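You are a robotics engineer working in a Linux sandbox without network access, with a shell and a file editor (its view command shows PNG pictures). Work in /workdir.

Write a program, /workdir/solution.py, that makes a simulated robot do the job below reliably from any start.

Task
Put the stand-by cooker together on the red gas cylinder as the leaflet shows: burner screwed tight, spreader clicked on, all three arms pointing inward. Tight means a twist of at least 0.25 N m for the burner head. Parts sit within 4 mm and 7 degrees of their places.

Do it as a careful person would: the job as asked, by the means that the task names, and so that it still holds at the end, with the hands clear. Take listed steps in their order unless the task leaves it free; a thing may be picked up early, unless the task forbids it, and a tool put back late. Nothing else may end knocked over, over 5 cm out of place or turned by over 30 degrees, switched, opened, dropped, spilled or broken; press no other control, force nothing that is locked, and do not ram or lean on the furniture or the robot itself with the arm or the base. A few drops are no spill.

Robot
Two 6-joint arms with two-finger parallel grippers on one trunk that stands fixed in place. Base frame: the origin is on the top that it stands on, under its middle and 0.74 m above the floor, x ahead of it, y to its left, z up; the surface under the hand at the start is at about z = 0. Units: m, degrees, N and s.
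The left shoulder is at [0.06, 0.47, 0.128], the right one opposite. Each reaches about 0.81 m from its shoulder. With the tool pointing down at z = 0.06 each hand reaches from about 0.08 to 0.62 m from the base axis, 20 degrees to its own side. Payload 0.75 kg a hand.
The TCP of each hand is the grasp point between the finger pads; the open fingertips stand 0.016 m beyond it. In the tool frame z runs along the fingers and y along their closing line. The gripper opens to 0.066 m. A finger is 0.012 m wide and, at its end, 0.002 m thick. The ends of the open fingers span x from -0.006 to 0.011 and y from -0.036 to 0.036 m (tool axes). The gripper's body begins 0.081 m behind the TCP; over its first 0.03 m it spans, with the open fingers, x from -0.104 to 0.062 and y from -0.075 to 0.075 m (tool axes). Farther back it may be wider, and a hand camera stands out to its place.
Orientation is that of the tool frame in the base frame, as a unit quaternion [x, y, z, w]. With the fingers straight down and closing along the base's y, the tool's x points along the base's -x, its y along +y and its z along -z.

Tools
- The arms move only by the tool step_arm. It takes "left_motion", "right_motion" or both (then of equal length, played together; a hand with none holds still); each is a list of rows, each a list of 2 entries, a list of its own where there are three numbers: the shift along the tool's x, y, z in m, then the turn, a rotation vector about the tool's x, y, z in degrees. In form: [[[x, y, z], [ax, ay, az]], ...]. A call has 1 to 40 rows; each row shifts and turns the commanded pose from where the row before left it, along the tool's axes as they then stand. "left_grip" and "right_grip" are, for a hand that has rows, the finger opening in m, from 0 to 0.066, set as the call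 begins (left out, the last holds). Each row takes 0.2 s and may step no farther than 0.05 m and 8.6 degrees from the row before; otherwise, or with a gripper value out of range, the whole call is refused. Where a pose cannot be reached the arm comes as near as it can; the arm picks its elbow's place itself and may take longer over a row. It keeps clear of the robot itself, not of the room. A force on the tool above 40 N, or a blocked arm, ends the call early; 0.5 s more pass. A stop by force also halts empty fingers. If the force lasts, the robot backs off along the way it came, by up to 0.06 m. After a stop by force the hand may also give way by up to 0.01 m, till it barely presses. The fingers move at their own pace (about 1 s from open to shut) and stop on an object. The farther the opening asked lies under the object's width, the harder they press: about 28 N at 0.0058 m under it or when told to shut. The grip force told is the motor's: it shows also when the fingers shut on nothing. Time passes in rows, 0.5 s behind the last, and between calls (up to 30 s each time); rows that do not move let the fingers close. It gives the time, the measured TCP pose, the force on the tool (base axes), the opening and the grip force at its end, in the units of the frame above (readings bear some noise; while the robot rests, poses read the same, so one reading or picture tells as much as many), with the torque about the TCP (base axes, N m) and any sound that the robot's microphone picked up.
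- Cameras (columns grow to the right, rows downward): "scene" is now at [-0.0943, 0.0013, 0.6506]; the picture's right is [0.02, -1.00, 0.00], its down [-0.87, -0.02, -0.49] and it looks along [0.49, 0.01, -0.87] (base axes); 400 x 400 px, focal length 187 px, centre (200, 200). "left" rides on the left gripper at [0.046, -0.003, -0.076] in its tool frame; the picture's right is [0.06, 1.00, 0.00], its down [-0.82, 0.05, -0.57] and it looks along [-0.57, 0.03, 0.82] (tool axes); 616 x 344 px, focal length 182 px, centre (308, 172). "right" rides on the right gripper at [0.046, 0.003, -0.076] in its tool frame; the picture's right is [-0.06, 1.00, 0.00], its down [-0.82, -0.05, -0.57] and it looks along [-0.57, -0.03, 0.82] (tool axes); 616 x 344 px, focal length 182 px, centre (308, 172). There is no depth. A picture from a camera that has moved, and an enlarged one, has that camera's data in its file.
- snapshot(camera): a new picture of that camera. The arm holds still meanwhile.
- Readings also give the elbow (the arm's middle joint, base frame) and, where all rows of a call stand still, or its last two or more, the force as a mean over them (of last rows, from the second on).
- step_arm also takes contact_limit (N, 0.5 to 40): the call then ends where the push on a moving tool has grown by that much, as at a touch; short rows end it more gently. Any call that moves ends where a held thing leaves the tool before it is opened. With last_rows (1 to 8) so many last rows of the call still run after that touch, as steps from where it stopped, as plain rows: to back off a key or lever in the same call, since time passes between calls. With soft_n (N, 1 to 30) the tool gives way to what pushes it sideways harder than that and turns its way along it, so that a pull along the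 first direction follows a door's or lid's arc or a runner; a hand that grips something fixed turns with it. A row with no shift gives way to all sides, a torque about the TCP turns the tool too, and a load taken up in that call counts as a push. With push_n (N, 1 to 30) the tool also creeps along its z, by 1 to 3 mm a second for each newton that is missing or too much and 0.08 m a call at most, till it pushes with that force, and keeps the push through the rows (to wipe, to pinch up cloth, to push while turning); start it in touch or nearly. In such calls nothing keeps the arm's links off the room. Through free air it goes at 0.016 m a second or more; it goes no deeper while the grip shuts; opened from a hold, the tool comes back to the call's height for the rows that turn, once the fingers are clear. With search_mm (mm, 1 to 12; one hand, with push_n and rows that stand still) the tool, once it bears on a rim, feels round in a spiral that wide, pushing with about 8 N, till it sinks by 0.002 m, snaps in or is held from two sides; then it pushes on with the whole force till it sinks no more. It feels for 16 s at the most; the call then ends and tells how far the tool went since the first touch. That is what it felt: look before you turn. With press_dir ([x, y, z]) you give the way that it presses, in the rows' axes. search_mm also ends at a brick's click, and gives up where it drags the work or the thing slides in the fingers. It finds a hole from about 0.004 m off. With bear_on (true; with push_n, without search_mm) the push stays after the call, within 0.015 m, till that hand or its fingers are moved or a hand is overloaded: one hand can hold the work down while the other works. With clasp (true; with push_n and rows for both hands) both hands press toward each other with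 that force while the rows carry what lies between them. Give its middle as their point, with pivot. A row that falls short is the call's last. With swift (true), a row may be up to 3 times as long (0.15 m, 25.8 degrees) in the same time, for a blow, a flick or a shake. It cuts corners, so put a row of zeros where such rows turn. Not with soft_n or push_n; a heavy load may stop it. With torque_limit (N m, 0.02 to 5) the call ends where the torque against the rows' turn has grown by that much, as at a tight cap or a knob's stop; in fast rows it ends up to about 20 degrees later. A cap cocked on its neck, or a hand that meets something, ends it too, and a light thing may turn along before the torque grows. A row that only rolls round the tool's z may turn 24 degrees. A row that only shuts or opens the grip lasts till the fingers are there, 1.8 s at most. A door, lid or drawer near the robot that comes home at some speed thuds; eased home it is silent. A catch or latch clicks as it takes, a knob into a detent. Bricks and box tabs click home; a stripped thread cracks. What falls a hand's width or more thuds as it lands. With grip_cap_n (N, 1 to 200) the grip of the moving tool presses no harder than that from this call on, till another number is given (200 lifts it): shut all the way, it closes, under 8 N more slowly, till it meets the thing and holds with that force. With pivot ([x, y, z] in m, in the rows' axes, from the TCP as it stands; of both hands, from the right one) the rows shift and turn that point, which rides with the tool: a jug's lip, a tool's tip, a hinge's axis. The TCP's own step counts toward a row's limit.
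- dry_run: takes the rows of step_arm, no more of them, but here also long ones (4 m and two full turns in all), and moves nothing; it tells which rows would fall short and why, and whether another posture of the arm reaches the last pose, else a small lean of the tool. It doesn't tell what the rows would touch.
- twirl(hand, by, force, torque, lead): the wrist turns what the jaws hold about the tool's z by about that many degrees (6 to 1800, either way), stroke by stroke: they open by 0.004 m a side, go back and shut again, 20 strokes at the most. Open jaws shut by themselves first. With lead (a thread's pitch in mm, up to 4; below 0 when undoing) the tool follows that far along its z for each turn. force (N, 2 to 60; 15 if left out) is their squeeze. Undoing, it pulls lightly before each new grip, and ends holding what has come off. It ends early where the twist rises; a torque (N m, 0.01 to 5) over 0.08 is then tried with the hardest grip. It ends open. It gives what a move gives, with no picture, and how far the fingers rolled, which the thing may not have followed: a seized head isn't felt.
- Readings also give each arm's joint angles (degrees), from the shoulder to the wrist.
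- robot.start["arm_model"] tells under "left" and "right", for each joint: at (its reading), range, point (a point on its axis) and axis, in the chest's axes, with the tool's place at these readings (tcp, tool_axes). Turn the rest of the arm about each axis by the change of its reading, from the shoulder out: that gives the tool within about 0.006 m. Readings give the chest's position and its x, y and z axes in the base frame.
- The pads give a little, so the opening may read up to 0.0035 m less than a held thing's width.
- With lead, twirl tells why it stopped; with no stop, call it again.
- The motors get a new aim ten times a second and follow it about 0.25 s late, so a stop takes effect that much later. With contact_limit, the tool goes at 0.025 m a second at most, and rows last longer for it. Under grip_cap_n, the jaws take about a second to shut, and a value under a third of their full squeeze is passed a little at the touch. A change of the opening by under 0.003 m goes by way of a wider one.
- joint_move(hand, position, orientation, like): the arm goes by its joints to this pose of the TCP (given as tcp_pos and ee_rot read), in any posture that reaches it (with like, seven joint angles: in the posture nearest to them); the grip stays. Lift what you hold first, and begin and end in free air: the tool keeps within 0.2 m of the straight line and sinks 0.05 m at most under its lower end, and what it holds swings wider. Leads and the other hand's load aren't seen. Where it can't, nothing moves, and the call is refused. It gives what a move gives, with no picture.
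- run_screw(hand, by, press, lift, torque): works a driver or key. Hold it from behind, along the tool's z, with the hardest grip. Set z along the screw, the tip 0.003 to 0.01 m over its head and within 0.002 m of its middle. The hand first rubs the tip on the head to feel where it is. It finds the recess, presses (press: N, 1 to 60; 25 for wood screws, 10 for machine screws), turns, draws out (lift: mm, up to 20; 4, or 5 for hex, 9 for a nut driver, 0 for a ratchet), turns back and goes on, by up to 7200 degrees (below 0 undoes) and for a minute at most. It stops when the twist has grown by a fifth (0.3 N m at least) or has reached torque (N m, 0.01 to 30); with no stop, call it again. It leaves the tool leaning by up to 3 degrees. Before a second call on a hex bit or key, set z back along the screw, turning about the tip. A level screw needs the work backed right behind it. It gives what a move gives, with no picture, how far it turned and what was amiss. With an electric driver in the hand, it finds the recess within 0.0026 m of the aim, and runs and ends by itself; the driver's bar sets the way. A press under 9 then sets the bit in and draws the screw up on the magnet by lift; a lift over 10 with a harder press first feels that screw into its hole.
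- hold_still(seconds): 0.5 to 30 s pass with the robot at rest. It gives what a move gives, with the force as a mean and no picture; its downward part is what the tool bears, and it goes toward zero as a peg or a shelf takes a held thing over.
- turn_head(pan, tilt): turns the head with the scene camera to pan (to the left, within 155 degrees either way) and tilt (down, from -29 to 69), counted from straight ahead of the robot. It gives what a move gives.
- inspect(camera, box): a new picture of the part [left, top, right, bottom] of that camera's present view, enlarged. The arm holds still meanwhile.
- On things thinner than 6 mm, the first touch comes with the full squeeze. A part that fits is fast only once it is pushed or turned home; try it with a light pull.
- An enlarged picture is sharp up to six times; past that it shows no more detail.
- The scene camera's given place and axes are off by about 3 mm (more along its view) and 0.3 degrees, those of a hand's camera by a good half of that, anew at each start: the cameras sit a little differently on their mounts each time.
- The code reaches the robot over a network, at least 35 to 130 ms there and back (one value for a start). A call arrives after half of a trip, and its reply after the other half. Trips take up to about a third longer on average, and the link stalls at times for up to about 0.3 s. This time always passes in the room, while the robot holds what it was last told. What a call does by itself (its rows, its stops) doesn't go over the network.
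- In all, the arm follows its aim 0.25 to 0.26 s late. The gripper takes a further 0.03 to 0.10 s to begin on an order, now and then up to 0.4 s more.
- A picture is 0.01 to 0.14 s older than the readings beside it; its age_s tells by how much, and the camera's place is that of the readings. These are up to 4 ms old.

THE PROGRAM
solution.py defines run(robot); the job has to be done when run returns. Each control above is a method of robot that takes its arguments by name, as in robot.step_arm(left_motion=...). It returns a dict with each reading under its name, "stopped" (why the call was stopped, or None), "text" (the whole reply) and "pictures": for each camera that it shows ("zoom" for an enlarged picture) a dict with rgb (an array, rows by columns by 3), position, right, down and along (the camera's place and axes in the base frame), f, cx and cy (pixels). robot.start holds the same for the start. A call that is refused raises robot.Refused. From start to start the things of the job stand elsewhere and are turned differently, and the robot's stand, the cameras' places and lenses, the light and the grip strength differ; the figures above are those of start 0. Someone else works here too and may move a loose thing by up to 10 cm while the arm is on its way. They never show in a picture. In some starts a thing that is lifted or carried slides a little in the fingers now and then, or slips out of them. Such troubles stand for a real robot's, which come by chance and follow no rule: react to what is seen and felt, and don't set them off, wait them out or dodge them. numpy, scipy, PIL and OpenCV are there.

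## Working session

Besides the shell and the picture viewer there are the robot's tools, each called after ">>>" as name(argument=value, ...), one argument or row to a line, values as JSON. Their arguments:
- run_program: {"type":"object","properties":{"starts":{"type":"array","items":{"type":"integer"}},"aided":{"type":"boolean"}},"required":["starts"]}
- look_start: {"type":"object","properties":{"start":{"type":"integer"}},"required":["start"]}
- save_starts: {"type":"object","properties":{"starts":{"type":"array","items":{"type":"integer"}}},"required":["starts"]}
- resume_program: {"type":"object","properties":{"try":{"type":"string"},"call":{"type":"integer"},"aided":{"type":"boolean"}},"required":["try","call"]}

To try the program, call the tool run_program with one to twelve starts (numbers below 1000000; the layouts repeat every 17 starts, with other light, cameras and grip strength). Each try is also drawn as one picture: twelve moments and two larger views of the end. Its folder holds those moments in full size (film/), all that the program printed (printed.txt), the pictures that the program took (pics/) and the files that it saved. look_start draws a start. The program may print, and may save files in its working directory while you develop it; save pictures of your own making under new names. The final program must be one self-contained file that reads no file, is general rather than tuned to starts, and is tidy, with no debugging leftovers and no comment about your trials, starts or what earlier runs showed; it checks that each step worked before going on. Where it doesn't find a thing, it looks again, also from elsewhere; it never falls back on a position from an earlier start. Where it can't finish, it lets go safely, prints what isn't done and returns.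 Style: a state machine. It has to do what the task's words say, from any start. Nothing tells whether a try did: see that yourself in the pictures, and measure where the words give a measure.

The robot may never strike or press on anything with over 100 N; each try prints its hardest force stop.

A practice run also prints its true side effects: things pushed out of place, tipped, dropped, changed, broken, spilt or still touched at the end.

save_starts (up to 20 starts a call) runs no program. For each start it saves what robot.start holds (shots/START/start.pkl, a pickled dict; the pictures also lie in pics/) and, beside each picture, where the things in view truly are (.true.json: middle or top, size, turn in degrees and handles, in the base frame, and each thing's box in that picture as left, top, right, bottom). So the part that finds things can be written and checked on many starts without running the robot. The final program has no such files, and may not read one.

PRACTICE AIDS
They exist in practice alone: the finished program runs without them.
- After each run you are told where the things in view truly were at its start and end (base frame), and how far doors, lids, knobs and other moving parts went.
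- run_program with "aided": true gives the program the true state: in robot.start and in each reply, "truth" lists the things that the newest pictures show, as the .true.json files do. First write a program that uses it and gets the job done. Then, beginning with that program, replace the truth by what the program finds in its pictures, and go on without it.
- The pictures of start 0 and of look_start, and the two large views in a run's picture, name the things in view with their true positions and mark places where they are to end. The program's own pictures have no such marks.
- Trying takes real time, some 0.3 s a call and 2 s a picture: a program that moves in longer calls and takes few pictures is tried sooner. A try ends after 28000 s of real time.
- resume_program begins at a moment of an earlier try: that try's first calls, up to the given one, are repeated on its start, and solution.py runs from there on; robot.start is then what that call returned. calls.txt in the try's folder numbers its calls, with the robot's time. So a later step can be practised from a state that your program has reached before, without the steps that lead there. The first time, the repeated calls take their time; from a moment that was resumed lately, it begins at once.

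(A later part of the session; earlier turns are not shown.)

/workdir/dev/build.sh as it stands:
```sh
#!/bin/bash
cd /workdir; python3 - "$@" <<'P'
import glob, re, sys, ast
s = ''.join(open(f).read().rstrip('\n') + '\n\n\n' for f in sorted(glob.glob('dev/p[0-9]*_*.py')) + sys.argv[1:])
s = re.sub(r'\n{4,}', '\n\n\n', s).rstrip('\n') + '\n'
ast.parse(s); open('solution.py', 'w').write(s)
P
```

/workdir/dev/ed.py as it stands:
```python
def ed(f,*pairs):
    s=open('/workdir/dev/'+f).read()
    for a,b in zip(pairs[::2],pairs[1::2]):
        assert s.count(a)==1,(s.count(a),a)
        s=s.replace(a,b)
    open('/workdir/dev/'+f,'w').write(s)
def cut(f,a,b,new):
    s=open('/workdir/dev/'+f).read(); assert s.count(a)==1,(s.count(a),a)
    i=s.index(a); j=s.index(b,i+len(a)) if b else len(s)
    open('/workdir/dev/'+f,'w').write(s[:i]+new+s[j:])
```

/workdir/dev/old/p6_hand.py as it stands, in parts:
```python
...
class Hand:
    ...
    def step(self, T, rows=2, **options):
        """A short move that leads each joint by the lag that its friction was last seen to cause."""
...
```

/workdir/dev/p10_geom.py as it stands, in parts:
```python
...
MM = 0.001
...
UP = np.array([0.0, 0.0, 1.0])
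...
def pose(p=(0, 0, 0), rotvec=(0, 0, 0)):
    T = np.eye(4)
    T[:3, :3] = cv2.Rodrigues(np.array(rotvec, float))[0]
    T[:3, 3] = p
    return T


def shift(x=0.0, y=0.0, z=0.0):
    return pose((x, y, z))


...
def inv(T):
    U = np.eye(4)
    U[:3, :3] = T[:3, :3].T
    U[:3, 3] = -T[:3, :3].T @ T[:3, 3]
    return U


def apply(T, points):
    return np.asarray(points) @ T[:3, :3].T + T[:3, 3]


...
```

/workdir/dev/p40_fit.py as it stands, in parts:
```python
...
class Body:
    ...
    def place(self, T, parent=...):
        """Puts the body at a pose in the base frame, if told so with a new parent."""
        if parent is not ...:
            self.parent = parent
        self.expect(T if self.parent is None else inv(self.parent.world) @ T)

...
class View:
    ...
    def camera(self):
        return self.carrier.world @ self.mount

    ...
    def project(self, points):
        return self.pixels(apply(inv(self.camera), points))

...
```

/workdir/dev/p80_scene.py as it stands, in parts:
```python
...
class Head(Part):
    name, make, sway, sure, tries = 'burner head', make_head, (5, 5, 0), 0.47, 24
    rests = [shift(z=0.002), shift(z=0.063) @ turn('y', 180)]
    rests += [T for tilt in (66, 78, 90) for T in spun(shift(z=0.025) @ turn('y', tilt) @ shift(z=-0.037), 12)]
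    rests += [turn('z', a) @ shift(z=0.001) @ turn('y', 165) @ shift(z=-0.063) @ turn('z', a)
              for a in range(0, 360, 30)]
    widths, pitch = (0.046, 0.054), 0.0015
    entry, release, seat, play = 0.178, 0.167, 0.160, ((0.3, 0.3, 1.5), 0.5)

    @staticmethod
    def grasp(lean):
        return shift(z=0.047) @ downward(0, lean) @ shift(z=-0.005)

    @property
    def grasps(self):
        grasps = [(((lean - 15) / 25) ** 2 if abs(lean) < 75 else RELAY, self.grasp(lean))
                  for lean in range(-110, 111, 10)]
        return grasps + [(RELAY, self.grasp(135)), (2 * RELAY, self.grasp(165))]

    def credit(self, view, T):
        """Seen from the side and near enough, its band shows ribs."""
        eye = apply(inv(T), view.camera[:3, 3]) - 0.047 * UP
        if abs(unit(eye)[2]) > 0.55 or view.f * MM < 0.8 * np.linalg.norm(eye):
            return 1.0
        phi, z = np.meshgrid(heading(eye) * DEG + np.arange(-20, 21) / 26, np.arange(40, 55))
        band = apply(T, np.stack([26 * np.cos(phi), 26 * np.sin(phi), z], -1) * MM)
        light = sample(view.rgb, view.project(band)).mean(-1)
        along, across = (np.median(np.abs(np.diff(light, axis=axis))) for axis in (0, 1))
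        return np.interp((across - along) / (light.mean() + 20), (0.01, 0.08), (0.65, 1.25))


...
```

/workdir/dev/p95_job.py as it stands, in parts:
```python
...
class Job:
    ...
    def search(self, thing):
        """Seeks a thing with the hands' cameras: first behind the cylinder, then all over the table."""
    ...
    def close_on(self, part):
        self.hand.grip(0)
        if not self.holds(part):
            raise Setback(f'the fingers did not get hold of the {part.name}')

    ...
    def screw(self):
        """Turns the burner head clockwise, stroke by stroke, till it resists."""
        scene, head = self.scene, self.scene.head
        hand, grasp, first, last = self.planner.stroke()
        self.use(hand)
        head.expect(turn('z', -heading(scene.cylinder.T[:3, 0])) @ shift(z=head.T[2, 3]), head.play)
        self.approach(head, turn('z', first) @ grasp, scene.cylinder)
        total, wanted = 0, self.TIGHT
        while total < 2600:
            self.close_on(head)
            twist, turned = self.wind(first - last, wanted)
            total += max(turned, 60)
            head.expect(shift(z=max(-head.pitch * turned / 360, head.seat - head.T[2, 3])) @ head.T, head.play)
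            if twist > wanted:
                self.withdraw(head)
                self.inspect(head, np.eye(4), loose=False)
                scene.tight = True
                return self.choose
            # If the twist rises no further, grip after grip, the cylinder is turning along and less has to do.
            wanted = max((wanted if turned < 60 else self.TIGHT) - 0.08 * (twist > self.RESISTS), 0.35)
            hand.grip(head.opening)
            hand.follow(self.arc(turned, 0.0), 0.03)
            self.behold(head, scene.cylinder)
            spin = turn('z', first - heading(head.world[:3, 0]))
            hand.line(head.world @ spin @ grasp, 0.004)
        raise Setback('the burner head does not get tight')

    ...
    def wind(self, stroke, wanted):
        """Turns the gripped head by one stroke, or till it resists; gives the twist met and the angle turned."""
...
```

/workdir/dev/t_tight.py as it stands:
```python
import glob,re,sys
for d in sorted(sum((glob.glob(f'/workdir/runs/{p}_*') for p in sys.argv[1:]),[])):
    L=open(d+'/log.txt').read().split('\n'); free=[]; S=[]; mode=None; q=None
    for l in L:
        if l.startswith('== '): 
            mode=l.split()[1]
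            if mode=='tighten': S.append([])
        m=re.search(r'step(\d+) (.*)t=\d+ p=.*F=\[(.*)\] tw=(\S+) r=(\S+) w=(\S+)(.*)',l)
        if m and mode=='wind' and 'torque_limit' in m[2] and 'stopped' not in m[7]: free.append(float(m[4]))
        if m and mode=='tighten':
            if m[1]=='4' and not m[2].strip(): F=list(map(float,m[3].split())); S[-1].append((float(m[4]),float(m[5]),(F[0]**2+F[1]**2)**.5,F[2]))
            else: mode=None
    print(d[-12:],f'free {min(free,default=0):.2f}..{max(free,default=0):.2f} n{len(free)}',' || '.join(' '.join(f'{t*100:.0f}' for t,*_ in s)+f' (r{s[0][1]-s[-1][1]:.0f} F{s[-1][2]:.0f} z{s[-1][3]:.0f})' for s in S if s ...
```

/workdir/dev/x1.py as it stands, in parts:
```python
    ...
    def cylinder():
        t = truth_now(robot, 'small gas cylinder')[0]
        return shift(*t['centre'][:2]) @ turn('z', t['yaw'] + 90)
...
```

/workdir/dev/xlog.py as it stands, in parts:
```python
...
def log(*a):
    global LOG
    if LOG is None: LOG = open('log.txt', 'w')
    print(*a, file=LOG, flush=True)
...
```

View /tmp/o.png

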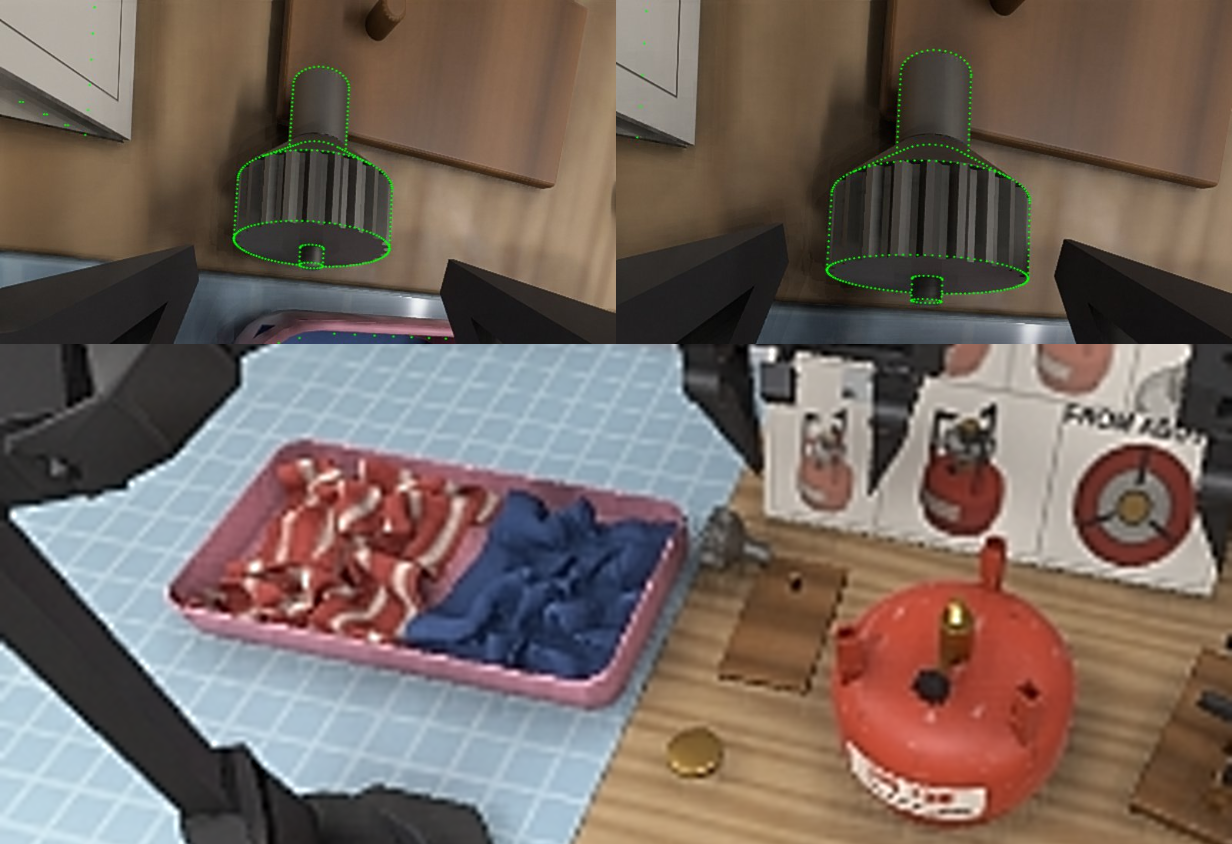

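```bash
cd /workdir/dev; python3 - <<'E'
from ed import *
ed('p95_job.py',
'''            self.close_on(head)
            twist, turned = self.wind(first - last, wanted)
''','''            self.close_on(head)
            band = apply(inv(hand.pose) @ head.world, head.band * UP)
            twist, turned = self.wind(first - last, wanted)
            dragged = (apply(hand.pose, band) - apply(head.world, head.band * UP)) * [1, 1, 0]
            if np.linalg.norm(dragged) > 4 * MM:  # the cylinder has come along with the hand
                scene.cylinder.place(pose(dragged) @ scene.cylinder.T)
''')
ed('p80_scene.py',
'''    widths, pitch = (0.046, 0.054), 0.0015
''','''    widths, pitch, band = (0.046, 0.054), 0.0015, 0.047  # band is the height of its ribbed part's middle
''',
'''    @staticmethod
    def grasp(lean):
        return shift(z=0.047) @''','''    def grasp(self, lean):
        return shift(z=self.band) @''',
'''view.camera[:3, 3]) - 0.047 * UP''','''view.camera[:3, 3]) - self.band * UP''',
'''        band = apply(T, np.stack([26''','''        ribs = apply(T, np.stack([26''',
'''view.project(band)''','''view.project(ribs)''')
E
grep -n "Head.grasp\|\.grasp(" p[0-9]*.py; python3 - <<'E'
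# how far does the read hub move within a stroke, in all logged strokes?
import glob,re,numpy as np
for f in sorted(glob.glob('/workdir/runs/0[34][089]_*/log.txt')):
    if '/030_' in f: continue
    L=open(f).read().split('\n'); out=[]; p=None; start=None
    for l in L:
        m=re.search(r'^ +#\d+ . step.* p=\[([^\]]*)\]',l)
        if m:
            if start is not None and "_grip'" in l:
                out.append(np.linalg.norm((p-start)[:2])); start=None
            p=np.array(m.group(1).split(),float)
        if l.startswith('== wind'): start=p
    if max(out)>3.5: print(f.split('/')[3],np.round(out,1))
E
```

```text
p80_scene.py:152:        grasps = [(((lean - 15) / 25) ** 2 if abs(lean) < 75 else RELAY, self.grasp(lean))
p80_scene.py:154:        return grasps + [(RELAY, self.grasp(135)), (2 * RELAY, self.grasp(165))]
p90_moves.py:155:            grasp = head.grasp(lean)
038_start309 [3.9 3.6 2.4 3.  2.5 2.7 0.6 0.8 2.1 1.7 2.6 2.7 2.5 3.1 9.  2.1]
039_start326 [2.7 1.3 2.1 2.8 1.4 0.8 3.3 2.2 1.3 3.6 1.9 2.2 1.3]
040_start335 [ 1.1  1.2  0.1  0.3 13.7  0.8]
```

```bash
cd /workdir/dev; sed -i 's/np.linalg.norm(dragged) > 4 \* MM/np.linalg.norm(dragged) > 5 * MM/' p95_job.py; cd ..; dev/build.sh dev/xlog.py; mkdir -p dev/old/r041; cp dev/p[0-9]*.py dev/xlog.py dev/old/r041/
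```

```text
(no output)
```

>>> run_program(
  starts=[336,337,338,339,340,341,342,343,344,345,346,347],
  aided=false,
)

```text
start 336: the program ran to its end; ended at 870 s after 427 calls; force stops 0; side effects: none; picture: runs/041_start336/film.png
truly, at the start (base frame, m): small gas cylinder middle [0.342, 0.11, 0.089], turned -90.0 degrees; wind shield middle [0.127, 0.121, 0.017], turned -46.0 degrees; pot support arm middle [0.302, -0.09, 0.073], turned -83.0 degrees; pot support arm middle [0.357, -0.083, 0.073], turned -83.0 degrees; pot support arm middle [0.411, -0.076, 0.073], turned -83.0 degrees; burner head middle [0.482, 0.224, 0.032], turned -95.0 degrees; flame spreader middle [0.346, 0.309, 0.014], turned 13.0 degrees; arm holder middle [0.357, -0.087, 0.026], turned -83.0 degrees; fresh quail egg middle [0.3, -0.205, 0.023], turned 139.0 degrees; fresh quail egg middle [0.25, -0.205, 0.023], turned 127.0 degrees; fresh quail egg middle [0.3, -0.255, 0.023], turned -177.0 degrees; fresh quail egg middle [0.25, -0.255, 0.023], turned 49.0 degrees; burner board middle [0.408, 0.323, 0.011], turned -109.0 degrees; pulp egg holder middle [0.275, -0.255, 0.007], turned -90.0 degrees; fresh quail egg middle [0.3, -0.305, 0.023], turned -147.0 degrees; fresh quail egg middle [0.25, -0.305, 0.023], turned 5.0 degrees
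truly, at the end (base frame, m): small gas cylinder middle [0.341, 0.11, 0.089], turned -91.0 degrees; wind shield middle [0.341, 0.111, 0.175], turned -105.0 degrees; pot support arm middle [0.395, 0.109, 0.185], turned 0.0 degrees; pot support arm middle [0.314, 0.063, 0.185], turned -121.0 degrees; pot support arm middle [0.315, 0.157, 0.185], turned 119.0 degrees; burner head middle [0.341, 0.11, 0.192], turned 151.0 degrees; flame spreader middle [0.341, 0.11, 0.223], turned 93.0 degrees; fresh quail egg middle [0.25, -0.305, 0.023], turned 5.0 degrees; egg rack base middle [0.34, -0.46, 0.016], turned -90.0 degrees; fresh quail egg middle [0.3, -0.305, 0.023], turned -147.0 degrees; fresh quail egg middle [0.25, -0.255, 0.023], turned 49.0 degrees; fresh quail egg middle [0.3, -0.255, 0.023], turned -177.0 degrees; napkin middle [0.421, 0.506, 0.017], its own corners [[0.494, 0.596, 0.005], [0.331, 0.604, 0.005], [0.328, 0.409, 0.005], [0.52, 0.409, 0.031]], 43% lying open; pulp egg holder middle [0.275, -0.255, 0.007], turned -90.0 degrees; fresh quail egg middle [0.25, -0.205, 0.023], turned 127.0 degrees; fresh quail egg middle [0.3, -0.205, 0.023], turned 139.0 degrees
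The cooker is put together.

start 337: the program ran to its end; ended at 715 s after 324 calls; force stops 0; side effects: none; picture: runs/041_start337/film.png
truly, at the start (base frame, m): small gas cylinder middle [0.313, 0.033, 0.089], turned -78.0 degrees; wind shield middle [0.092, 0.25, 0.017], turned 168.0 degrees; pot support arm middle [0.255, -0.169, 0.073], turned -94.0 degrees; pot support arm middle [0.31, -0.173, 0.073], turned -94.0 degrees; pot support arm middle [0.365, -0.177, 0.073], turned -94.0 degrees; burner head middle [0.147, 0.062, 0.032], turned -46.0 degrees; flame spreader middle [0.364, 0.256, 0.014], turned 102.0 degrees; burner board middle [0.381, 0.219, 0.011], turned -82.0 degrees; arm holder middle [0.31, -0.177, 0.026], turned -94.0 degrees; fresh quail egg middle [0.25, -0.305, 0.023], turned 139.0 degrees; fresh quail egg middle [0.2, -0.305, 0.023], turned 127.0 degrees; stand-by cooker leaflet middle [0.593, -0.03, 0.133], turned -89.0 degrees; fresh quail egg middle [0.25, -0.355, 0.023], turned -177.0 degrees; fresh quail egg middle [0.2, -0.355, 0.023], turned 49.0 degrees; pulp egg holder middle [0.225, -0.355, 0.007], turned -90.0 degrees; napkin middle [0.371, 0.406, 0.017], its own corners [[0.444, 0.496, 0.005], [0.282, 0.503, 0.005], [0.278, 0.308, 0.005], [0.47, 0.309, 0.031]], 43% lying open
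truly, at the end (base frame, m): small gas cylinder middle [0.311, 0.035, 0.089], turned -82.0 degrees; wind shield middle [0.311, 0.034, 0.175], turned 64.0 degrees; pot support arm middle [0.364, 0.043, 0.185], turned 8.0 degrees; pot support arm middle [0.29, -0.015, 0.185], turned -112.0 degrees; pot support arm middle [0.277, 0.078, 0.185], turned 128.0 degrees; burner head middle [0.311, 0.035, 0.192], turned -130.0 degrees; flame spreader middle [0.311, 0.035, 0.223], turned -10.0 degrees; fresh quail egg middle [0.2, -0.405, 0.023], turned 5.0 degrees; fresh quail egg middle [0.25, -0.405, 0.023], turned -147.0 degrees; fresh quail egg middle [0.2, -0.355, 0.023], turned 49.0 degrees; fresh quail egg middle [0.25, -0.355, 0.023], turned -177.0 degrees; fresh quail egg middle [0.2, -0.305, 0.023], turned 127.0 degrees; pulp egg holder middle [0.225, -0.355, 0.007], turned -90.0 degrees; egg rack base middle [0.29, -0.56, 0.016], turned -90.0 degrees; fresh quail egg middle [0.25, -0.305, 0.023], turned 139.0 degrees; napkin middle [0.371, 0.406, 0.017], its own corners [[0.444, 0.496, 0.005], [0.282, 0.503, 0.005], [0.278, 0.308, 0.005], [0.47, 0.309, 0.031]], 43% lying open
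The cooker is put together.

start 338: the program ran to its end; ended at 894 s after 461 calls; force stops 0; side effects: none; picture: runs/041_start338/film.png
truly, at the start (base frame, m): small gas cylinder middle [0.227, 0.068, 0.089], turned -91.0 degrees; wind shield middle [0.102, 0.261, 0.017], turned -86.0 degrees; pot support arm middle [0.122, -0.119, 0.073], turned -89.0 degrees; pot support arm middle [0.177, -0.118, 0.073], turned -89.0 degrees; pot support arm middle [0.232, -0.117, 0.073], turned -89.0 degrees; burner head middle [0.375, 0.171, 0.032], turned 52.0 degrees; flame spreader middle [0.277, 0.246, 0.014], turned 105.0 degrees; burner board middle [0.344, 0.231, 0.011], turned -87.0 degrees; arm holder middle [0.177, -0.122, 0.026], turned -89.0 degrees; stand-by cooker leaflet middle [0.537, 0.095, 0.133], turned -90.0 degrees; fresh quail egg middle [0.2, -0.255, 0.023], turned 139.0 degrees; fresh quail egg middle [0.15, -0.255, 0.023], turned 127.0 degrees; fresh quail egg middle [0.2, -0.305, 0.023], turned -177.0 degrees; upper egg tier middle [0.345, -0.295, 0.01], turned -90.0 degrees; fresh quail egg middle [0.15, -0.305, 0.023], turned 49.0 degrees; pulp egg holder middle [0.175, -0.305, 0.007], turned -90.0 degrees
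truly, at the end (base frame, m): small gas cylinder middle [0.227, 0.068, 0.089], turned -91.0 degrees; wind shield middle [0.226, 0.068, 0.175], turned 97.0 degrees; pot support arm middle [0.281, 0.068, 0.185], turned -1.0 degrees; pot support arm middle [0.199, 0.022, 0.185], turned -121.0 degrees; pot support arm middle [0.2, 0.116, 0.185], turned 119.0 degrees; burner head middle [0.227, 0.068, 0.192], turned 29.0 degrees; flame spreader middle [0.227, 0.068, 0.223], turned 174.0 degrees; fresh quail egg middle [0.2, -0.355, 0.023], turned -147.0 degrees; egg rack base middle [0.24, -0.51, 0.016], turned -90.0 degrees; fresh quail egg middle [0.15, -0.355, 0.023], turned 5.0 degrees; napkin middle [0.321, 0.456, 0.017], its own corners [[0.394, 0.546, 0.005], [0.231, 0.554, 0.005], [0.228, 0.359, 0.005], [0.42, 0.359, 0.031]], 43% lying open; fresh quail egg middle [0.2, -0.305, 0.023], turned -177.0 degrees; fresh quail egg middle [0.15, -0.305, 0.023], turned 49.0 degrees; pulp egg holder middle [0.175, -0.305, 0.007], turned -90.0 degrees; washing tray middle [0.323, 0.555, 0.02], turned -90.0 degrees; fresh quail egg middle [0.2, -0.255, 0.023], turned 139.0 degrees
The cooker is put together.

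start 339: the program ran to its end; ended at 995 s after 526 calls; force stops 0; side effects: none; picture: runs/041_start339/film.png
truly, at the start (base frame, m): small gas cylinder middle [0.271, 0.018, 0.089], turned -90.0 degrees; wind shield middle [0.148, 0.206, 0.017], turned 168.0 degrees; pot support arm middle [0.288, -0.179, 0.073], turned -98.0 degrees; pot support arm middle [0.343, -0.187, 0.073], turned -98.0 degrees; pot support arm middle [0.397, -0.195, 0.073], turned -98.0 degrees; burner head middle [0.478, -0.029, 0.032], turned 42.0 degrees; flame spreader middle [0.423, 0.207, 0.014], turned -121.0 degrees; arm holder middle [0.342, -0.191, 0.026], turned -98.0 degrees; fresh quail egg middle [0.3, -0.305, 0.023], turned 139.0 degrees; fresh quail egg middle [0.25, -0.305, 0.023], turned 127.0 degrees; burner board middle [0.436, 0.191, 0.011], turned -103.0 degrees; fresh quail egg middle [0.3, -0.355, 0.023], turned -177.0 degrees; fresh quail egg middle [0.25, -0.355, 0.023], turned 49.0 degrees; pulp egg holder middle [0.275, -0.355, 0.007], turned -90.0 degrees; fresh quail egg middle [0.3, -0.405, 0.023], turned -147.0 degrees; upper egg tier middle [0.445, -0.345, 0.01], turned -90.0 degrees
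truly, at the end (base frame, m): small gas cylinder middle [0.269, 0.019, 0.089], turned -92.0 degrees; wind shield middle [0.269, 0.018, 0.175], turned 45.0 degrees; pot support arm middle [0.323, 0.017, 0.185], turned -2.0 degrees; pot support arm middle [0.24, -0.027, 0.185], turned -122.0 degrees; pot support arm middle [0.244, 0.068, 0.185], turned 121.0 degrees; burner head middle [0.269, 0.019, 0.192], turned 24.0 degrees; flame spreader middle [0.269, 0.019, 0.223], turned -119.0 degrees; fresh quail egg middle [0.25, -0.405, 0.023], turned 5.0 degrees; fresh quail egg middle [0.3, -0.405, 0.023], turned -147.0 degrees; fresh quail egg middle [0.25, -0.355, 0.023], turned 49.0 degrees; fresh quail egg middle [0.3, -0.355, 0.023], turned -177.0 degrees; fresh quail egg middle [0.25, -0.305, 0.023], turned 127.0 degrees; pulp egg holder middle [0.275, -0.355, 0.007], turned -90.0 degrees; fresh quail egg middle [0.3, -0.305, 0.023], turned 139.0 degrees; egg rack base middle [0.34, -0.56, 0.016], turned -90.0 degrees; napkin middle [0.421, 0.406, 0.017], its own corners [[0.494, 0.496, 0.005], [0.332, 0.503, 0.005], [0.328, 0.308, 0.005], [0.52, 0.309, 0.031]], 43% lying open
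lift: the left hand was stopped: stopped in row 12 (left hand): the held thing left the tool; the commanded pose is now the measured one
The cooker is put together.

start 340: the program ran to its end; ended at 900 s after 479 calls; force stops 0; side effects: none; picture: runs/041_start340/film.png
truly, at the start (base frame, m): small gas cylinder middle [0.315, 0.045, 0.089], turned -86.0 degrees; wind shield middle [0.12, 0.14, 0.017], turned 137.0 degrees; pot support arm middle [0.213, -0.155, 0.073], turned -86.0 degrees; pot support arm middle [0.268, -0.151, 0.073], turned -86.0 degrees; pot support arm middle [0.323, -0.147, 0.073], turned -86.0 degrees; burner head middle [0.489, 0.112, 0.032], turned -152.0 degrees; flame spreader middle [0.387, 0.247, 0.014], turned 72.0 degrees; arm holder middle [0.268, -0.155, 0.026], turned -86.0 degrees; fresh quail egg middle [0.3, -0.305, 0.023], turned 139.0 degrees; fresh quail egg middle [0.25, -0.305, 0.023], turned 127.0 degrees; fresh quail egg middle [0.3, -0.355, 0.023], turned -177.0 degrees; fresh quail egg middle [0.25, -0.355, 0.023], turned 49.0 degrees; pulp egg holder middle [0.275, -0.355, 0.007], turned -90.0 degrees; fresh quail egg middle [0.3, -0.405, 0.023], turned -147.0 degrees; upper egg tier middle [0.445, -0.345, 0.01], turned -90.0 degrees; fresh quail egg middle [0.25, -0.405, 0.023], turned 5.0 degrees
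truly, at the end (base frame, m): small gas cylinder middle [0.279, -0.026, 0.089], turned -88.0 degrees; wind shield middle [0.279, -0.027, 0.175], turned 140.0 degrees; pot support arm middle [0.253, -0.074, 0.185], turned -118.0 degrees; pot support arm middle [0.333, -0.025, 0.185], turned 2.0 degrees; pot support arm middle [0.249, 0.019, 0.185], turned 121.0 degrees; burner head middle [0.279, -0.026, 0.192], turned 169.0 degrees; flame spreader middle [0.279, -0.026, 0.223], turned 65.0 degrees; fresh quail egg middle [0.25, -0.405, 0.023], turned 5.0 degrees; fresh quail egg middle [0.3, -0.405, 0.023], turned -147.0 degrees; fresh quail egg middle [0.25, -0.355, 0.023], turned 49.0 degrees; fresh quail egg middle [0.3, -0.355, 0.023], turned -177.0 degrees; fresh quail egg middle [0.25, -0.305, 0.023], turned 127.0 degrees; pulp egg holder middle [0.275, -0.355, 0.007], turned -90.0 degrees; fresh quail egg middle [0.3, -0.305, 0.023], turned 139.0 degrees; egg rack base middle [0.34, -0.56, 0.016], turned -90.0 degrees; napkin middle [0.421, 0.406, 0.017], its own corners [[0.494, 0.496, 0.005], [0.332, 0.503, 0.005], [0.328, 0.308, 0.005], [0.52, 0.309, 0.031]], 43% lying open
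calibrate: the right hand could not be calibrated
The cooker is put together.

start 341: the program ran to its end; ended at 776 s after 366 calls; force stops 0; side effects: none; picture: runs/041_start341/film.png
truly, at the start (base frame, m): small gas cylinder middle [0.351, 0.148, 0.089], turned 178.0 degrees; wind shield middle [0.106, 0.267, 0.017], turned -3.0 degrees; pot support arm middle [0.156, -0.04, 0.073], turned -124.0 degrees; pot support arm middle [0.202, -0.07, 0.073], turned -124.0 degrees; pot support arm middle [0.248, -0.101, 0.073], turned -124.0 degrees; burner head middle [0.099, 0.154, 0.032], turned 76.0 degrees; flame spreader middle [0.334, 0.359, 0.01], turned -150.0 degrees; burner board middle [0.371, 0.301, 0.011], turned -91.0 degrees; arm holder middle [0.2, -0.074, 0.026], turned -124.0 degrees; fresh quail egg middle [0.25, -0.205, 0.023], turned 139.0 degrees; fresh quail egg middle [0.2, -0.205, 0.023], turned 127.0 degrees; stand-by cooker leaflet middle [0.6, 0.213, 0.133], turned -93.0 degrees; napkin middle [0.371, 0.506, 0.017], its own corners [[0.444, 0.596, 0.005], [0.281, 0.604, 0.005], [0.278, 0.409, 0.005], [0.47, 0.409, 0.031]], 43% lying open; fresh quail egg middle [0.25, -0.255, 0.023], turned -177.0 degrees; fresh quail egg middle [0.2, -0.255, 0.023], turned 49.0 degrees; pulp egg holder middle [0.225, -0.255, 0.007], turned -90.0 degrees
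truly, at the end (base frame, m): small gas cylinder middle [0.353, 0.148, 0.089], turned 177.0 degrees; wind shield middle [0.352, 0.148, 0.175], turned -166.0 degrees; pot support arm middle [0.401, 0.173, 0.185], turned 27.0 degrees; pot support arm middle [0.35, 0.094, 0.185], turned -93.0 degrees; pot support arm middle [0.307, 0.178, 0.185], turned 147.0 degrees; burner head middle [0.353, 0.148, 0.192], turned 82.0 degrees; flame spreader middle [0.353, 0.148, 0.223], turned -31.0 degrees; egg rack base middle [0.29, -0.46, 0.016], turned -90.0 degrees; fresh quail egg middle [0.2, -0.305, 0.023], turned 5.0 degrees; fresh quail egg middle [0.25, -0.305, 0.023], turned -147.0 degrees; napkin middle [0.371, 0.506, 0.017], its own corners [[0.444, 0.596, 0.005], [0.281, 0.604, 0.005], [0.278, 0.409, 0.005], [0.47, 0.409, 0.031]], 43% lying open; fresh quail egg middle [0.2, -0.255, 0.023], turned 49.0 degrees; fresh quail egg middle [0.25, -0.255, 0.023], turned -177.0 degrees; pulp egg holder middle [0.225, -0.255, 0.007], turned -90.0 degrees; washing tray middle [0.373, 0.605, 0.02], turned -90.0 degrees; fresh quail egg middle [0.2, -0.205, 0.023], turned 127.0 degrees
The cooker is put together.

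start 342: the program ran to its end; ended at 766 s after 353 calls; force stops 0; side effects: none; picture: runs/041_start342/film.png
truly, at the start (base frame, m): small gas cylinder middle [0.306, 0.08, 0.089], turned -99.0 degrees; wind shield middle [0.072, 0.161, 0.017], turned -173.0 degrees; pot support arm middle [0.298, -0.114, 0.073], turned -105.0 degrees; pot support arm middle [0.351, -0.128, 0.073], turned -105.0 degrees; pot support arm middle [0.404, -0.142, 0.073], turned -105.0 degrees; burner head middle [0.456, 0.311, 0.024], turned -7.0 degrees; flame spreader middle [0.248, 0.279, 0.006], turned 154.0 degrees; arm holder middle [0.35, -0.132, 0.026], turned -105.0 degrees; burner board middle [0.397, 0.249, 0.011], turned -90.0 degrees; fresh quail egg middle [0.25, -0.255, 0.023], turned 139.0 degrees; fresh quail egg middle [0.2, -0.255, 0.023], turned 127.0 degrees; fresh quail egg middle [0.25, -0.305, 0.023], turned -177.0 degrees; stand-by cooker leaflet middle [0.609, 0.096, 0.133], turned -91.0 degrees; fresh quail egg middle [0.2, -0.305, 0.023], turned 49.0 degrees; pulp egg holder middle [0.225, -0.305, 0.007], turned -90.0 degrees; upper egg tier middle [0.395, -0.295, 0.01], turned -90.0 degrees
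truly, at the end (base frame, m): small gas cylinder middle [0.306, 0.08, 0.089], turned -99.0 degrees; wind shield middle [0.306, 0.081, 0.175], turned 158.0 degrees; pot support arm middle [0.286, 0.131, 0.185], turned 111.0 degrees; pot support arm middle [0.359, 0.072, 0.185], turned -9.0 degrees; pot support arm middle [0.272, 0.038, 0.185], turned -129.0 degrees; burner head middle [0.306, 0.08, 0.192], turned 73.0 degrees; flame spreader middle [0.306, 0.08, 0.223], turned -173.0 degrees; fresh quail egg middle [0.2, -0.355, 0.023], turned 5.0 degrees; fresh quail egg middle [0.25, -0.355, 0.023], turned -147.0 degrees; egg rack base middle [0.29, -0.51, 0.016], turned -90.0 degrees; fresh quail egg middle [0.2, -0.305, 0.023], turned 49.0 degrees; fresh quail egg middle [0.25, -0.305, 0.023], turned -177.0 degrees; napkin middle [0.371, 0.458, 0.017], its own corners [[0.443, 0.549, 0.005], [0.281, 0.556, 0.005], [0.278, 0.361, 0.005], [0.471, 0.362, 0.031]], 43% lying open; pulp egg holder middle [0.225, -0.305, 0.007], turned -90.0 degrees; fresh quail egg middle [0.2, -0.255, 0.023], turned 127.0 degrees; fresh quail egg middle [0.25, -0.255, 0.023], turned 139.0 degrees
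pick: the wind shield is not where it was
The cooker is put together.

start 343: the program ran to its end; ended at 948 s after 534 calls; force stops 0; side effects: none; picture: runs/041_start343/film.png
truly, at the start (base frame, m): small gas cylinder middle [0.327, 0.007, 0.089], turned -90.0 degrees; wind shield middle [0.226, 0.198, 0.017], turned 177.0 degrees; pot support arm middle [0.224, -0.15, 0.073], turned -101.0 degrees; pot support arm middle [0.278, -0.16, 0.073], turned -101.0 degrees; pot support arm middle [0.332, -0.171, 0.073], turned -101.0 degrees; burner head middle [0.49, 0.219, 0.024], turned -25.0 degrees; flame spreader middle [0.388, 0.166, 0.014], turned -98.0 degrees; arm holder middle [0.277, -0.165, 0.026], turned -101.0 degrees; fresh quail egg middle [0.3, -0.355, 0.023], turned 139.0 degrees; fresh quail egg middle [0.25, -0.355, 0.023], turned 127.0 degrees; burner board middle [0.428, 0.16, 0.011], turned -98.0 degrees; fresh quail egg middle [0.3, -0.405, 0.023], turned -177.0 degrees; fresh quail egg middle [0.25, -0.405, 0.023], turned 49.0 degrees; pulp egg holder middle [0.275, -0.405, 0.007], turned -90.0 degrees; upper egg tier middle [0.445, -0.395, 0.01], turned -90.0 degrees; fresh quail egg middle [0.3, -0.455, 0.023], turned -147.0 degrees
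truly, at the end (base frame, m): small gas cylinder middle [0.326, 0.007, 0.089], turned -90.0 degrees; wind shield middle [0.326, 0.008, 0.175], turned 103.0 degrees; pot support arm middle [0.381, 0.006, 0.185], turned 0.0 degrees; pot support arm middle [0.299, -0.04, 0.185], turned -120.0 degrees; pot support arm middle [0.299, 0.054, 0.185], turned 120.0 degrees; burner head middle [0.326, 0.007, 0.192], turned 61.0 degrees; flame spreader middle [0.326, 0.007, 0.223], turned 19.0 degrees; fresh quail egg middle [0.25, -0.455, 0.023], turned 5.0 degrees; fresh quail egg middle [0.25, -0.405, 0.023], turned 49.0 degrees; fresh quail egg middle [0.3, -0.455, 0.023], turned -147.0 degrees; fresh quail egg middle [0.25, -0.355, 0.023], turned 127.0 degrees; fresh quail egg middle [0.3, -0.405, 0.023], turned -177.0 degrees; fresh quail egg middle [0.3, -0.355, 0.023], turned 139.0 degrees; pulp egg holder middle [0.275, -0.405, 0.007], turned -90.0 degrees; egg rack base middle [0.34, -0.61, 0.016], turned -90.0 degrees; washing tray middle [0.422, 0.457, 0.02], turned -90.0 degrees
The cooker is put together.

start 344: the program ran to its end; ended at 887 s after 478 calls; force stops 0; side effects: none; picture: runs/041_start344/film.png
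truly, at the start (base frame, m): small gas cylinder middle [0.224, -0.033, 0.089], turned -82.0 degrees; wind shield middle [0.142, 0.211, 0.017], turned 163.0 degrees; pot support arm middle [0.323, -0.196, 0.073], turned -106.0 degrees; pot support arm middle [0.376, -0.212, 0.073], turned -106.0 degrees; pot support arm middle [0.429, -0.227, 0.073], turned -106.0 degrees; burner head middle [0.412, -0.105, 0.032], turned 8.0 degrees; flame spreader middle [0.357, 0.192, 0.014], turned -94.0 degrees; arm holder middle [0.374, -0.216, 0.026], turned -106.0 degrees; fresh quail egg middle [0.25, -0.355, 0.023], turned 139.0 degrees; fresh quail egg middle [0.2, -0.355, 0.023], turned 127.0 degrees; fresh quail egg middle [0.25, -0.405, 0.023], turned -177.0 degrees; upper egg tier middle [0.395, -0.395, 0.01], turned -90.0 degrees; burner board middle [0.396, 0.172, 0.011], turned -75.0 degrees; fresh quail egg middle [0.2, -0.405, 0.023], turned 49.0 degrees; pulp egg holder middle [0.225, -0.405, 0.007], turned -90.0 degrees; fresh quail egg middle [0.25, -0.455, 0.023], turned -147.0 degrees
truly, at the end (base frame, m): small gas cylinder middle [0.224, -0.034, 0.089], turned -82.0 degrees; wind shield middle [0.224, -0.034, 0.175], turned 52.0 degrees; pot support arm middle [0.278, -0.026, 0.185], turned 8.0 degrees; pot support arm middle [0.203, -0.084, 0.185], turned -112.0 degrees; pot support arm middle [0.19, 0.009, 0.185], turned 128.0 degrees; burner head middle [0.224, -0.034, 0.192], turned -12.0 degrees; flame spreader middle [0.224, -0.034, 0.223], turned -177.0 degrees; fresh quail egg middle [0.2, -0.455, 0.023], turned 5.0 degrees; fresh quail egg middle [0.25, -0.455, 0.023], turned -147.0 degrees; fresh quail egg middle [0.2, -0.405, 0.023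], turned 49.0 degrees; fresh quail egg middle [0.25, -0.405, 0.023], turned -177.0 degrees; fresh quail egg middle [0.2, -0.355, 0.023], turned 127.0 degrees; fresh quail egg middle [0.25, -0.355, 0.023], turned 139.0 degrees; pulp egg holder middle [0.225, -0.405, 0.007], turned -90.0 degrees; egg rack base middle [0.29, -0.61, 0.016], turned -90.0 degrees; washing tray middle [0.373, 0.455, 0.02], turned -90.0 degrees
The cooker is put together.

start 345: the program ran to its end; ended at 800 s after 389 calls; force stops 0; side effects: none; picture: runs/041_start345/film.png
truly, at the start (base frame, m): small gas cylinder middle [0.304, 0.06, 0.089], turned -89.0 degrees; wind shield middle [0.108, 0.168, 0.017], turned 161.0 degrees; pot support arm middle [0.307, -0.088, 0.073], turned -90.0 degrees; pot support arm middle [0.362, -0.088, 0.073], turned -90.0 degrees; pot support arm middle [0.417, -0.088, 0.073], turned -90.0 degrees; burner head middle [0.485, 0.215, 0.04], turned 89.0 degrees; flame spreader middle [0.456, 0.318, 0.006], turned -88.0 degrees; arm holder middle [0.362, -0.092, 0.026], turned -90.0 degrees; fresh quail egg middle [0.3, -0.255, 0.023], turned 139.0 degrees; fresh quail egg middle [0.25, -0.255, 0.023], turned 127.0 degrees; burner board middle [0.452, 0.246, 0.011], turned -92.0 degrees; fresh quail egg middle [0.3, -0.305, 0.023], turned -177.0 degrees; fresh quail egg middle [0.25, -0.305, 0.023], turned 49.0 degrees; pulp egg holder middle [0.275, -0.305, 0.007], turned -90.0 degrees; upper egg tier middle [0.445, -0.295, 0.01], turned -90.0 degrees; fresh quail egg middle [0.3, -0.355, 0.023], turned -147.0 degrees
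truly, at the end (base frame, m): small gas cylinder middle [0.302, 0.06, 0.089], turned -91.0 degrees; wind shield middle [0.303, 0.06, 0.174], turned 20.0 degrees; pot support arm middle [0.276, 0.107, 0.185], turned 119.0 degrees; pot support arm middle [0.356, 0.059, 0.185], turned -1.0 degrees; pot support arm middle [0.274, 0.013, 0.185], turned -121.0 degrees; burner head middle [0.302, 0.06, 0.192], turned -49.0 degrees; flame spreader middle [0.302, 0.06, 0.223], turned -19.0 degrees; fresh quail egg middle [0.25, -0.355, 0.023], turned 5.0 degrees; fresh quail egg middle [0.3, -0.355, 0.023], turned -147.0 degrees; fresh quail egg middle [0.25, -0.305, 0.023], turned 49.0 degrees; egg rack base middle [0.34, -0.51, 0.016], turned -90.0 degrees; fresh quail egg middle [0.3, -0.305, 0.023], turned -177.0 degrees; pulp egg holder middle [0.275, -0.305, 0.007], turned -90.0 degrees; fresh quail egg middle [0.25, -0.255, 0.023], turned 127.0 degrees; fresh quail egg middle [0.3, -0.255, 0.023], turned 139.0 degrees; napkin middle [0.421, 0.456, 0.017], its own corners [[0.494, 0.546, 0.005], [0.331, 0.554, 0.005], [0.328, 0.359, 0.005], [0.52, 0.359, 0.031]], 43% lying open
The cooker is put together.

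start 346: the program ran to its end; ended at 832 s after 417 calls; force stops 0; side effects: none; picture: runs/041_start346/film.png
truly, at the start (base frame, m): small gas cylinder middle [0.292, -0.039, 0.089], turned -86.0 degrees; wind shield middle [0.154, 0.159, 0.017], turned 157.0 degrees; pot support arm middle [0.307, -0.205, 0.073], turned -92.0 degrees; pot support arm middle [0.362, -0.208, 0.073], turned -92.0 degrees; pot support arm middle [0.417, -0.21, 0.073], turned -92.0 degrees; burner head middle [0.444, -0.009, 0.032], turned 33.0 degrees; flame spreader middle [0.361, 0.142, 0.014], turned -13.0 degrees; arm holder middle [0.362, -0.212, 0.026], turned -92.0 degrees; fresh quail egg middle [0.25, -0.355, 0.023], turned 139.0 degrees; fresh quail egg middle [0.2, -0.355, 0.023], turned 127.0 degrees; fresh quail egg middle [0.25, -0.405, 0.023], turned -177.0 degrees; burner board middle [0.369, 0.157, 0.011], turned -91.0 degrees; upper egg tier middle [0.395, -0.395, 0.01], turned -90.0 degrees; fresh quail egg middle [0.2, -0.405, 0.023], turned 49.0 degrees; pulp egg holder middle [0.225, -0.405, 0.007], turned -90.0 degrees; fresh quail egg middle [0.25, -0.455, 0.023], turned -147.0 degrees
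truly, at the end (base frame, m): small gas cylinder middle [0.293, -0.04, 0.089], turned -86.0 degrees; wind shield middle [0.293, -0.04, 0.175], turned 87.0 degrees; pot support arm middle [0.347, -0.036, 0.185], turned 4.0 degrees; pot support arm middle [0.263, 0.006, 0.185], turned 124.0 degrees; pot support arm middle [0.27, -0.088, 0.185], turned -116.0 degrees; burner head middle [0.293, -0.04, 0.192], turned 30.0 degrees; flame spreader middle [0.293, -0.04, 0.223], turned -9.0 degrees; fresh quail egg middle [0.2, -0.455, 0.023], turned 5.0 degrees; fresh quail egg middle [0.25, -0.455, 0.023], turned -147.0 degrees; fresh quail egg middle [0.2, -0.405, 0.023], turned 49.0 degrees; fresh quail egg middle [0.25, -0.405, 0.023], turned -177.0 degrees; fresh quail egg middle [0.2, -0.355, 0.023], turned 127.0 degrees; fresh quail egg middle [0.25, -0.355, 0.023], turned 139.0 degrees; pulp egg holder middle [0.225, -0.405, 0.007], turned -90.0 degrees; egg rack base middle [0.29, -0.61, 0.016], turned -90.0 degrees; washing tray middle [0.373, 0.455, 0.02], turned -90.0 degrees
The cooker is put together.

start 347: the program ran to its end; ended at 898 s after 454 calls; force stops 0; side effects: none; picture: runs/041_start347/film.png
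truly, at the start (base frame, m): small gas cylinder middle [0.266, 0.075, 0.089], turned -81.0 degrees; wind shield middle [0.229, 0.256, 0.017], turned -91.0 degrees; pot support arm middle [0.23, -0.12, 0.073], turned -74.0 degrees; pot support arm middle [0.283, -0.106, 0.073], turned -74.0 degrees; pot support arm middle [0.336, -0.091, 0.073], turned -74.0 degrees; burner head middle [0.437, 0.112, 0.032], turned 77.0 degrees; flame spreader middle [0.343, 0.281, 0.014], turned 170.0 degrees; arm holder middle [0.284, -0.11, 0.026], turned -74.0 degrees; fresh quail egg middle [0.25, -0.255, 0.023], turned 139.0 degrees; fresh quail egg middle [0.2, -0.255, 0.023], turned 127.0 degrees; fresh quail egg middle [0.25, -0.305, 0.023], turned -177.0 degrees; fresh quail egg middle [0.2, -0.305, 0.023], turned 49.0 degrees; burner board middle [0.404, 0.288, 0.011], turned -95.0 degrees; pulp egg holder middle [0.225, -0.305, 0.007], turned -90.0 degrees; upper egg tier middle [0.395, -0.295, 0.01], turned -90.0 degrees; fresh quail egg middle [0.25, -0.355, 0.023], turned -147.0 degrees
truly, at the end (base frame, m): small gas cylinder middle [0.266, 0.075, 0.089], turned -80.0 degrees; wind shield middle [0.266, 0.074, 0.175], turned -52.0 degrees; pot support arm middle [0.319, 0.084, 0.185], turned 10.0 degrees; pot support arm middle [0.247, 0.024, 0.185], turned -110.0 degrees; pot support arm middle [0.232, 0.116, 0.185], turned 130.0 degrees; burner head middle [0.266, 0.075, 0.192], turned 59.0 degrees; flame spreader middle [0.266, 0.075, 0.223], turned -159.0 degrees; fresh quail egg middle [0.2, -0.355, 0.023], turned 5.0 degrees; fresh quail egg middle [0.25, -0.355, 0.023], turned -147.0 degrees; egg rack base middle [0.29, -0.51, 0.016], turned -90.0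 degrees; fresh quail egg middle [0.2, -0.305, 0.023], turned 49.0 degrees; fresh quail egg middle [0.25, -0.305, 0.023], turned -177.0 degrees; napkin middle [0.371, 0.456, 0.017], its own corners [[0.444, 0.546, 0.005], [0.282, 0.553, 0.005], [0.278, 0.358, 0.005], [0.47, 0.359, 0.031]], 43% lying open; pulp egg holder middle [0.225, -0.305, 0.007], turned -90.0 degrees; fresh quail egg middle [0.2, -0.255, 0.023], turned 127.0 degrees; fresh quail egg middle [0.25, -0.255, 0.023], turned 139.0 degrees
The cooker is put together.
```

```bash
cd /workdir/dev; python3 t_tight.py 041 | cut -c1-160; grep -l -i 'drop' x*.py t_*.py; grep -vE '^ +J |sweep' ../runs/041_start339/log.txt | grep -B4 -A16 '^!!' | cut -c1-170; for f in ../runs/0{29,30,31,32,35,37,38}_*/log.txt; do grep -B2 -E '^!!.*(held thing|no longer held)' $f | grep -E '^ +#' | tail -1 | cut -c1-150; done
```

```text
041_start336 free 0.01..0.09 n8 -2 31 42 47 55 58 (r6 F4 z0)
041_start337 free 0.01..0.10 n8 4 28 34 49 55 (r4 F5 z0)
041_start338 free 0.03..0.10 n8 -10 22 50 49 54 60 (r6 F3 z1)
041_start339 free 0.02..0.07 n8 11 27 33 39 46 46 57 (r9 F2 z0)
041_start340 free 0.02..0.09 n8 8 37 50 56 (r-3 F1 z-0)
041_start341 free -0.01..0.09 n8 15 36 44 48 58 (r5 F1 z-0)
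041_start342 free 0.03..0.08 n8 12 35 50 59 (r3 F4 z0)
041_start343 free -0.08..0.12 n12 8 28 38 37 46 53 59 (r9 F9 z8)
041_start344 free 0.04..0.08 n8 0 27 43 53 55 (r-4 F7 z-0)
041_start345 free 0.02..0.07 n8 21 40 42 51 54 51 33 (r11 F1 z0) || -26 4 32 57 (r0 F7 z6)
041_start346 free 0.04..0.09 n8 2 26 42 52 60 (r-4 F3 z2)
041_start347 free 0.05..0.10 n8 5 36 51 56 (r3 F1 z2)
  refine ['flam [-0.2  0.2  0.1  0.1  0.  -0. ]'] sp97 v053
      #202 l step1 {'left_grip': 0} t=459 p=[419.  203.5  27.5] F=[ 3.9 -1.6  8.8] tw=-0.02 r=31.2 w=43.0  
== lift #202 t=459 real=850
      #203 l step12  t=462 p=[419.9 203.7  90.4] F=[ 2.3 -0.9  1.2] tw=0.01 r=32.2 w=0.0 stopped in row 12 (left hand): the held thing left the tool; the commanded pose i
!! lift Setback('the left hand was stopped: stopped in row 12 (left hand): the held thing left the tool; the commanded pose is now the measured one')
== recover #203 t=462 real=853
      #204 l step1 {'left_grip': 0.02} t=463 p=[420.2 204.2  90.5] F=[ 0.4 -0.4  0.6] tw=-0.00 r=32.4 w=20.0  
      #205 l step10  t=466 p=[430.4 205.2 146.2] F=[-6.6  3.5 -3. ] tw=0.01 r=32.8 w=20.0  
== survey #205 t=466 real=855
      #206 l join0  t=467 p=[431.1 205.3 147.5] F=[-4.5  2.8 -3.2] tw=-0.00 r=32.8 w=20.0  
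      #207 l step16  t=471 p=[190.5 455.7 333.1] F=[ 3.1 -1.2  3.6] tw=0.06 r=4.4 w=20.0  
  spot leaflet True [544.5   4.   -0.   -0.1  -1.   -0.8]
  spot cylinder True [264.6  14.2  -4.4  -0.3   0.2  -1.9]
  spot tray True [413.1 500.5  -0.    0.2   0.6   0.2]
  spot arm holder True [ 336.8 -216.     0.    -1.     0.4   82.3]
  fathom 0.07 [  0.   -0.1 216.5  -0.   -0.    0. ] v054
  recall flame spreader False
  spot flame spreader True [416.8 205.3   4.   -0.4   0.7  -0. ]
== calibrate #217 t=471 real=917
== choose #217 t=471 real=917
== pick #217 t=471 real=918 left flame spreader grasp[   4.1    0.    20.8   -0.  -170.    -0. ] place[ 0.  0.  0.  0.  0. 90.]
      #256 l step21  t=465 p=[315.6  48.7 226.4] F=[ 2.3 -5.2  3.7] tw=0.00 r=36.9 w=0.0 stopped in row 11 (left hand): the held thing left the tool; 
      #180 l step12  t=390 p=[476.8 197.7  65.8] F=[ 3.1 -2.   2.6] tw=0.01 r=7.7 w=0.0 stopped in row 9 (left hand): the held thing left the tool; th
      #457 r step21  t=864 p=[269.6  20.  189.7] F=[-4.3 -5.9 -1.3] tw=0.04 r=7.0 w=0.0 stopped in row 10 (right hand): the held thing left the tool; 
      #107 l step12  t=210 p=[496.5 238.4  98.8] F=[-4.2  1.  -1.2] tw=-0.05 r=97.2 w=0.1 stopped in row 12 (left hand): the held thing left the tool;
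      #248 l step20  t=472 p=[383.  152.6 213.1] F=[ 6.  -4.5  3.6] tw=-0.01 r=93.2 w=0.0 stopped in row 11 (left hand): the held thing left the tool;
      #218 l step12  t=457 p=[189.1 291.3  66.7] F=[ 1.5 -0.7  2.9] tw=-0.01 r=149.3 w=0.0 stopped in row 8 (left hand): the held thing left the tool;
      #100 l step12  t=230 p=[100.8 149.8 106.1] F=[ 0.1 -0.8  2.6] tw=0.06 r=67.7 w=0.0 stopped in row 9 (left hand): the held thing left the tool; t
      #747 r step25  t=1299 p=[298.9  92.  254.4] F=[ 4.2  8.  -0.2] tw=0.03 r=38.0 w=0.0 stopped in row 23 (right hand): the held thing left the tool
      #227 l step40  t=576 p=[370.8   8.3 297. ] F=[ 3.5 -4.   2.6] tw=-0.00 r=107.4 w=0.0 stopped in row 39 (left hand): the held thing left the tool
      #195 l step31  t=453 p=[377.  165.4 136.3] F=[ 4.5 -3.1  1.4] tw=0.03 r=61.9 w=0.0 stopped in row 10 (left hand): the held thing left the tool; 
      #172 l step16  t=409 p=[382.  264.3 207.4] F=[ 7.7 -4.   1.9] tw=0.03 r=115.2 w=0.0 stopped in row 9 (left hand): the held thing left the tool; 
```

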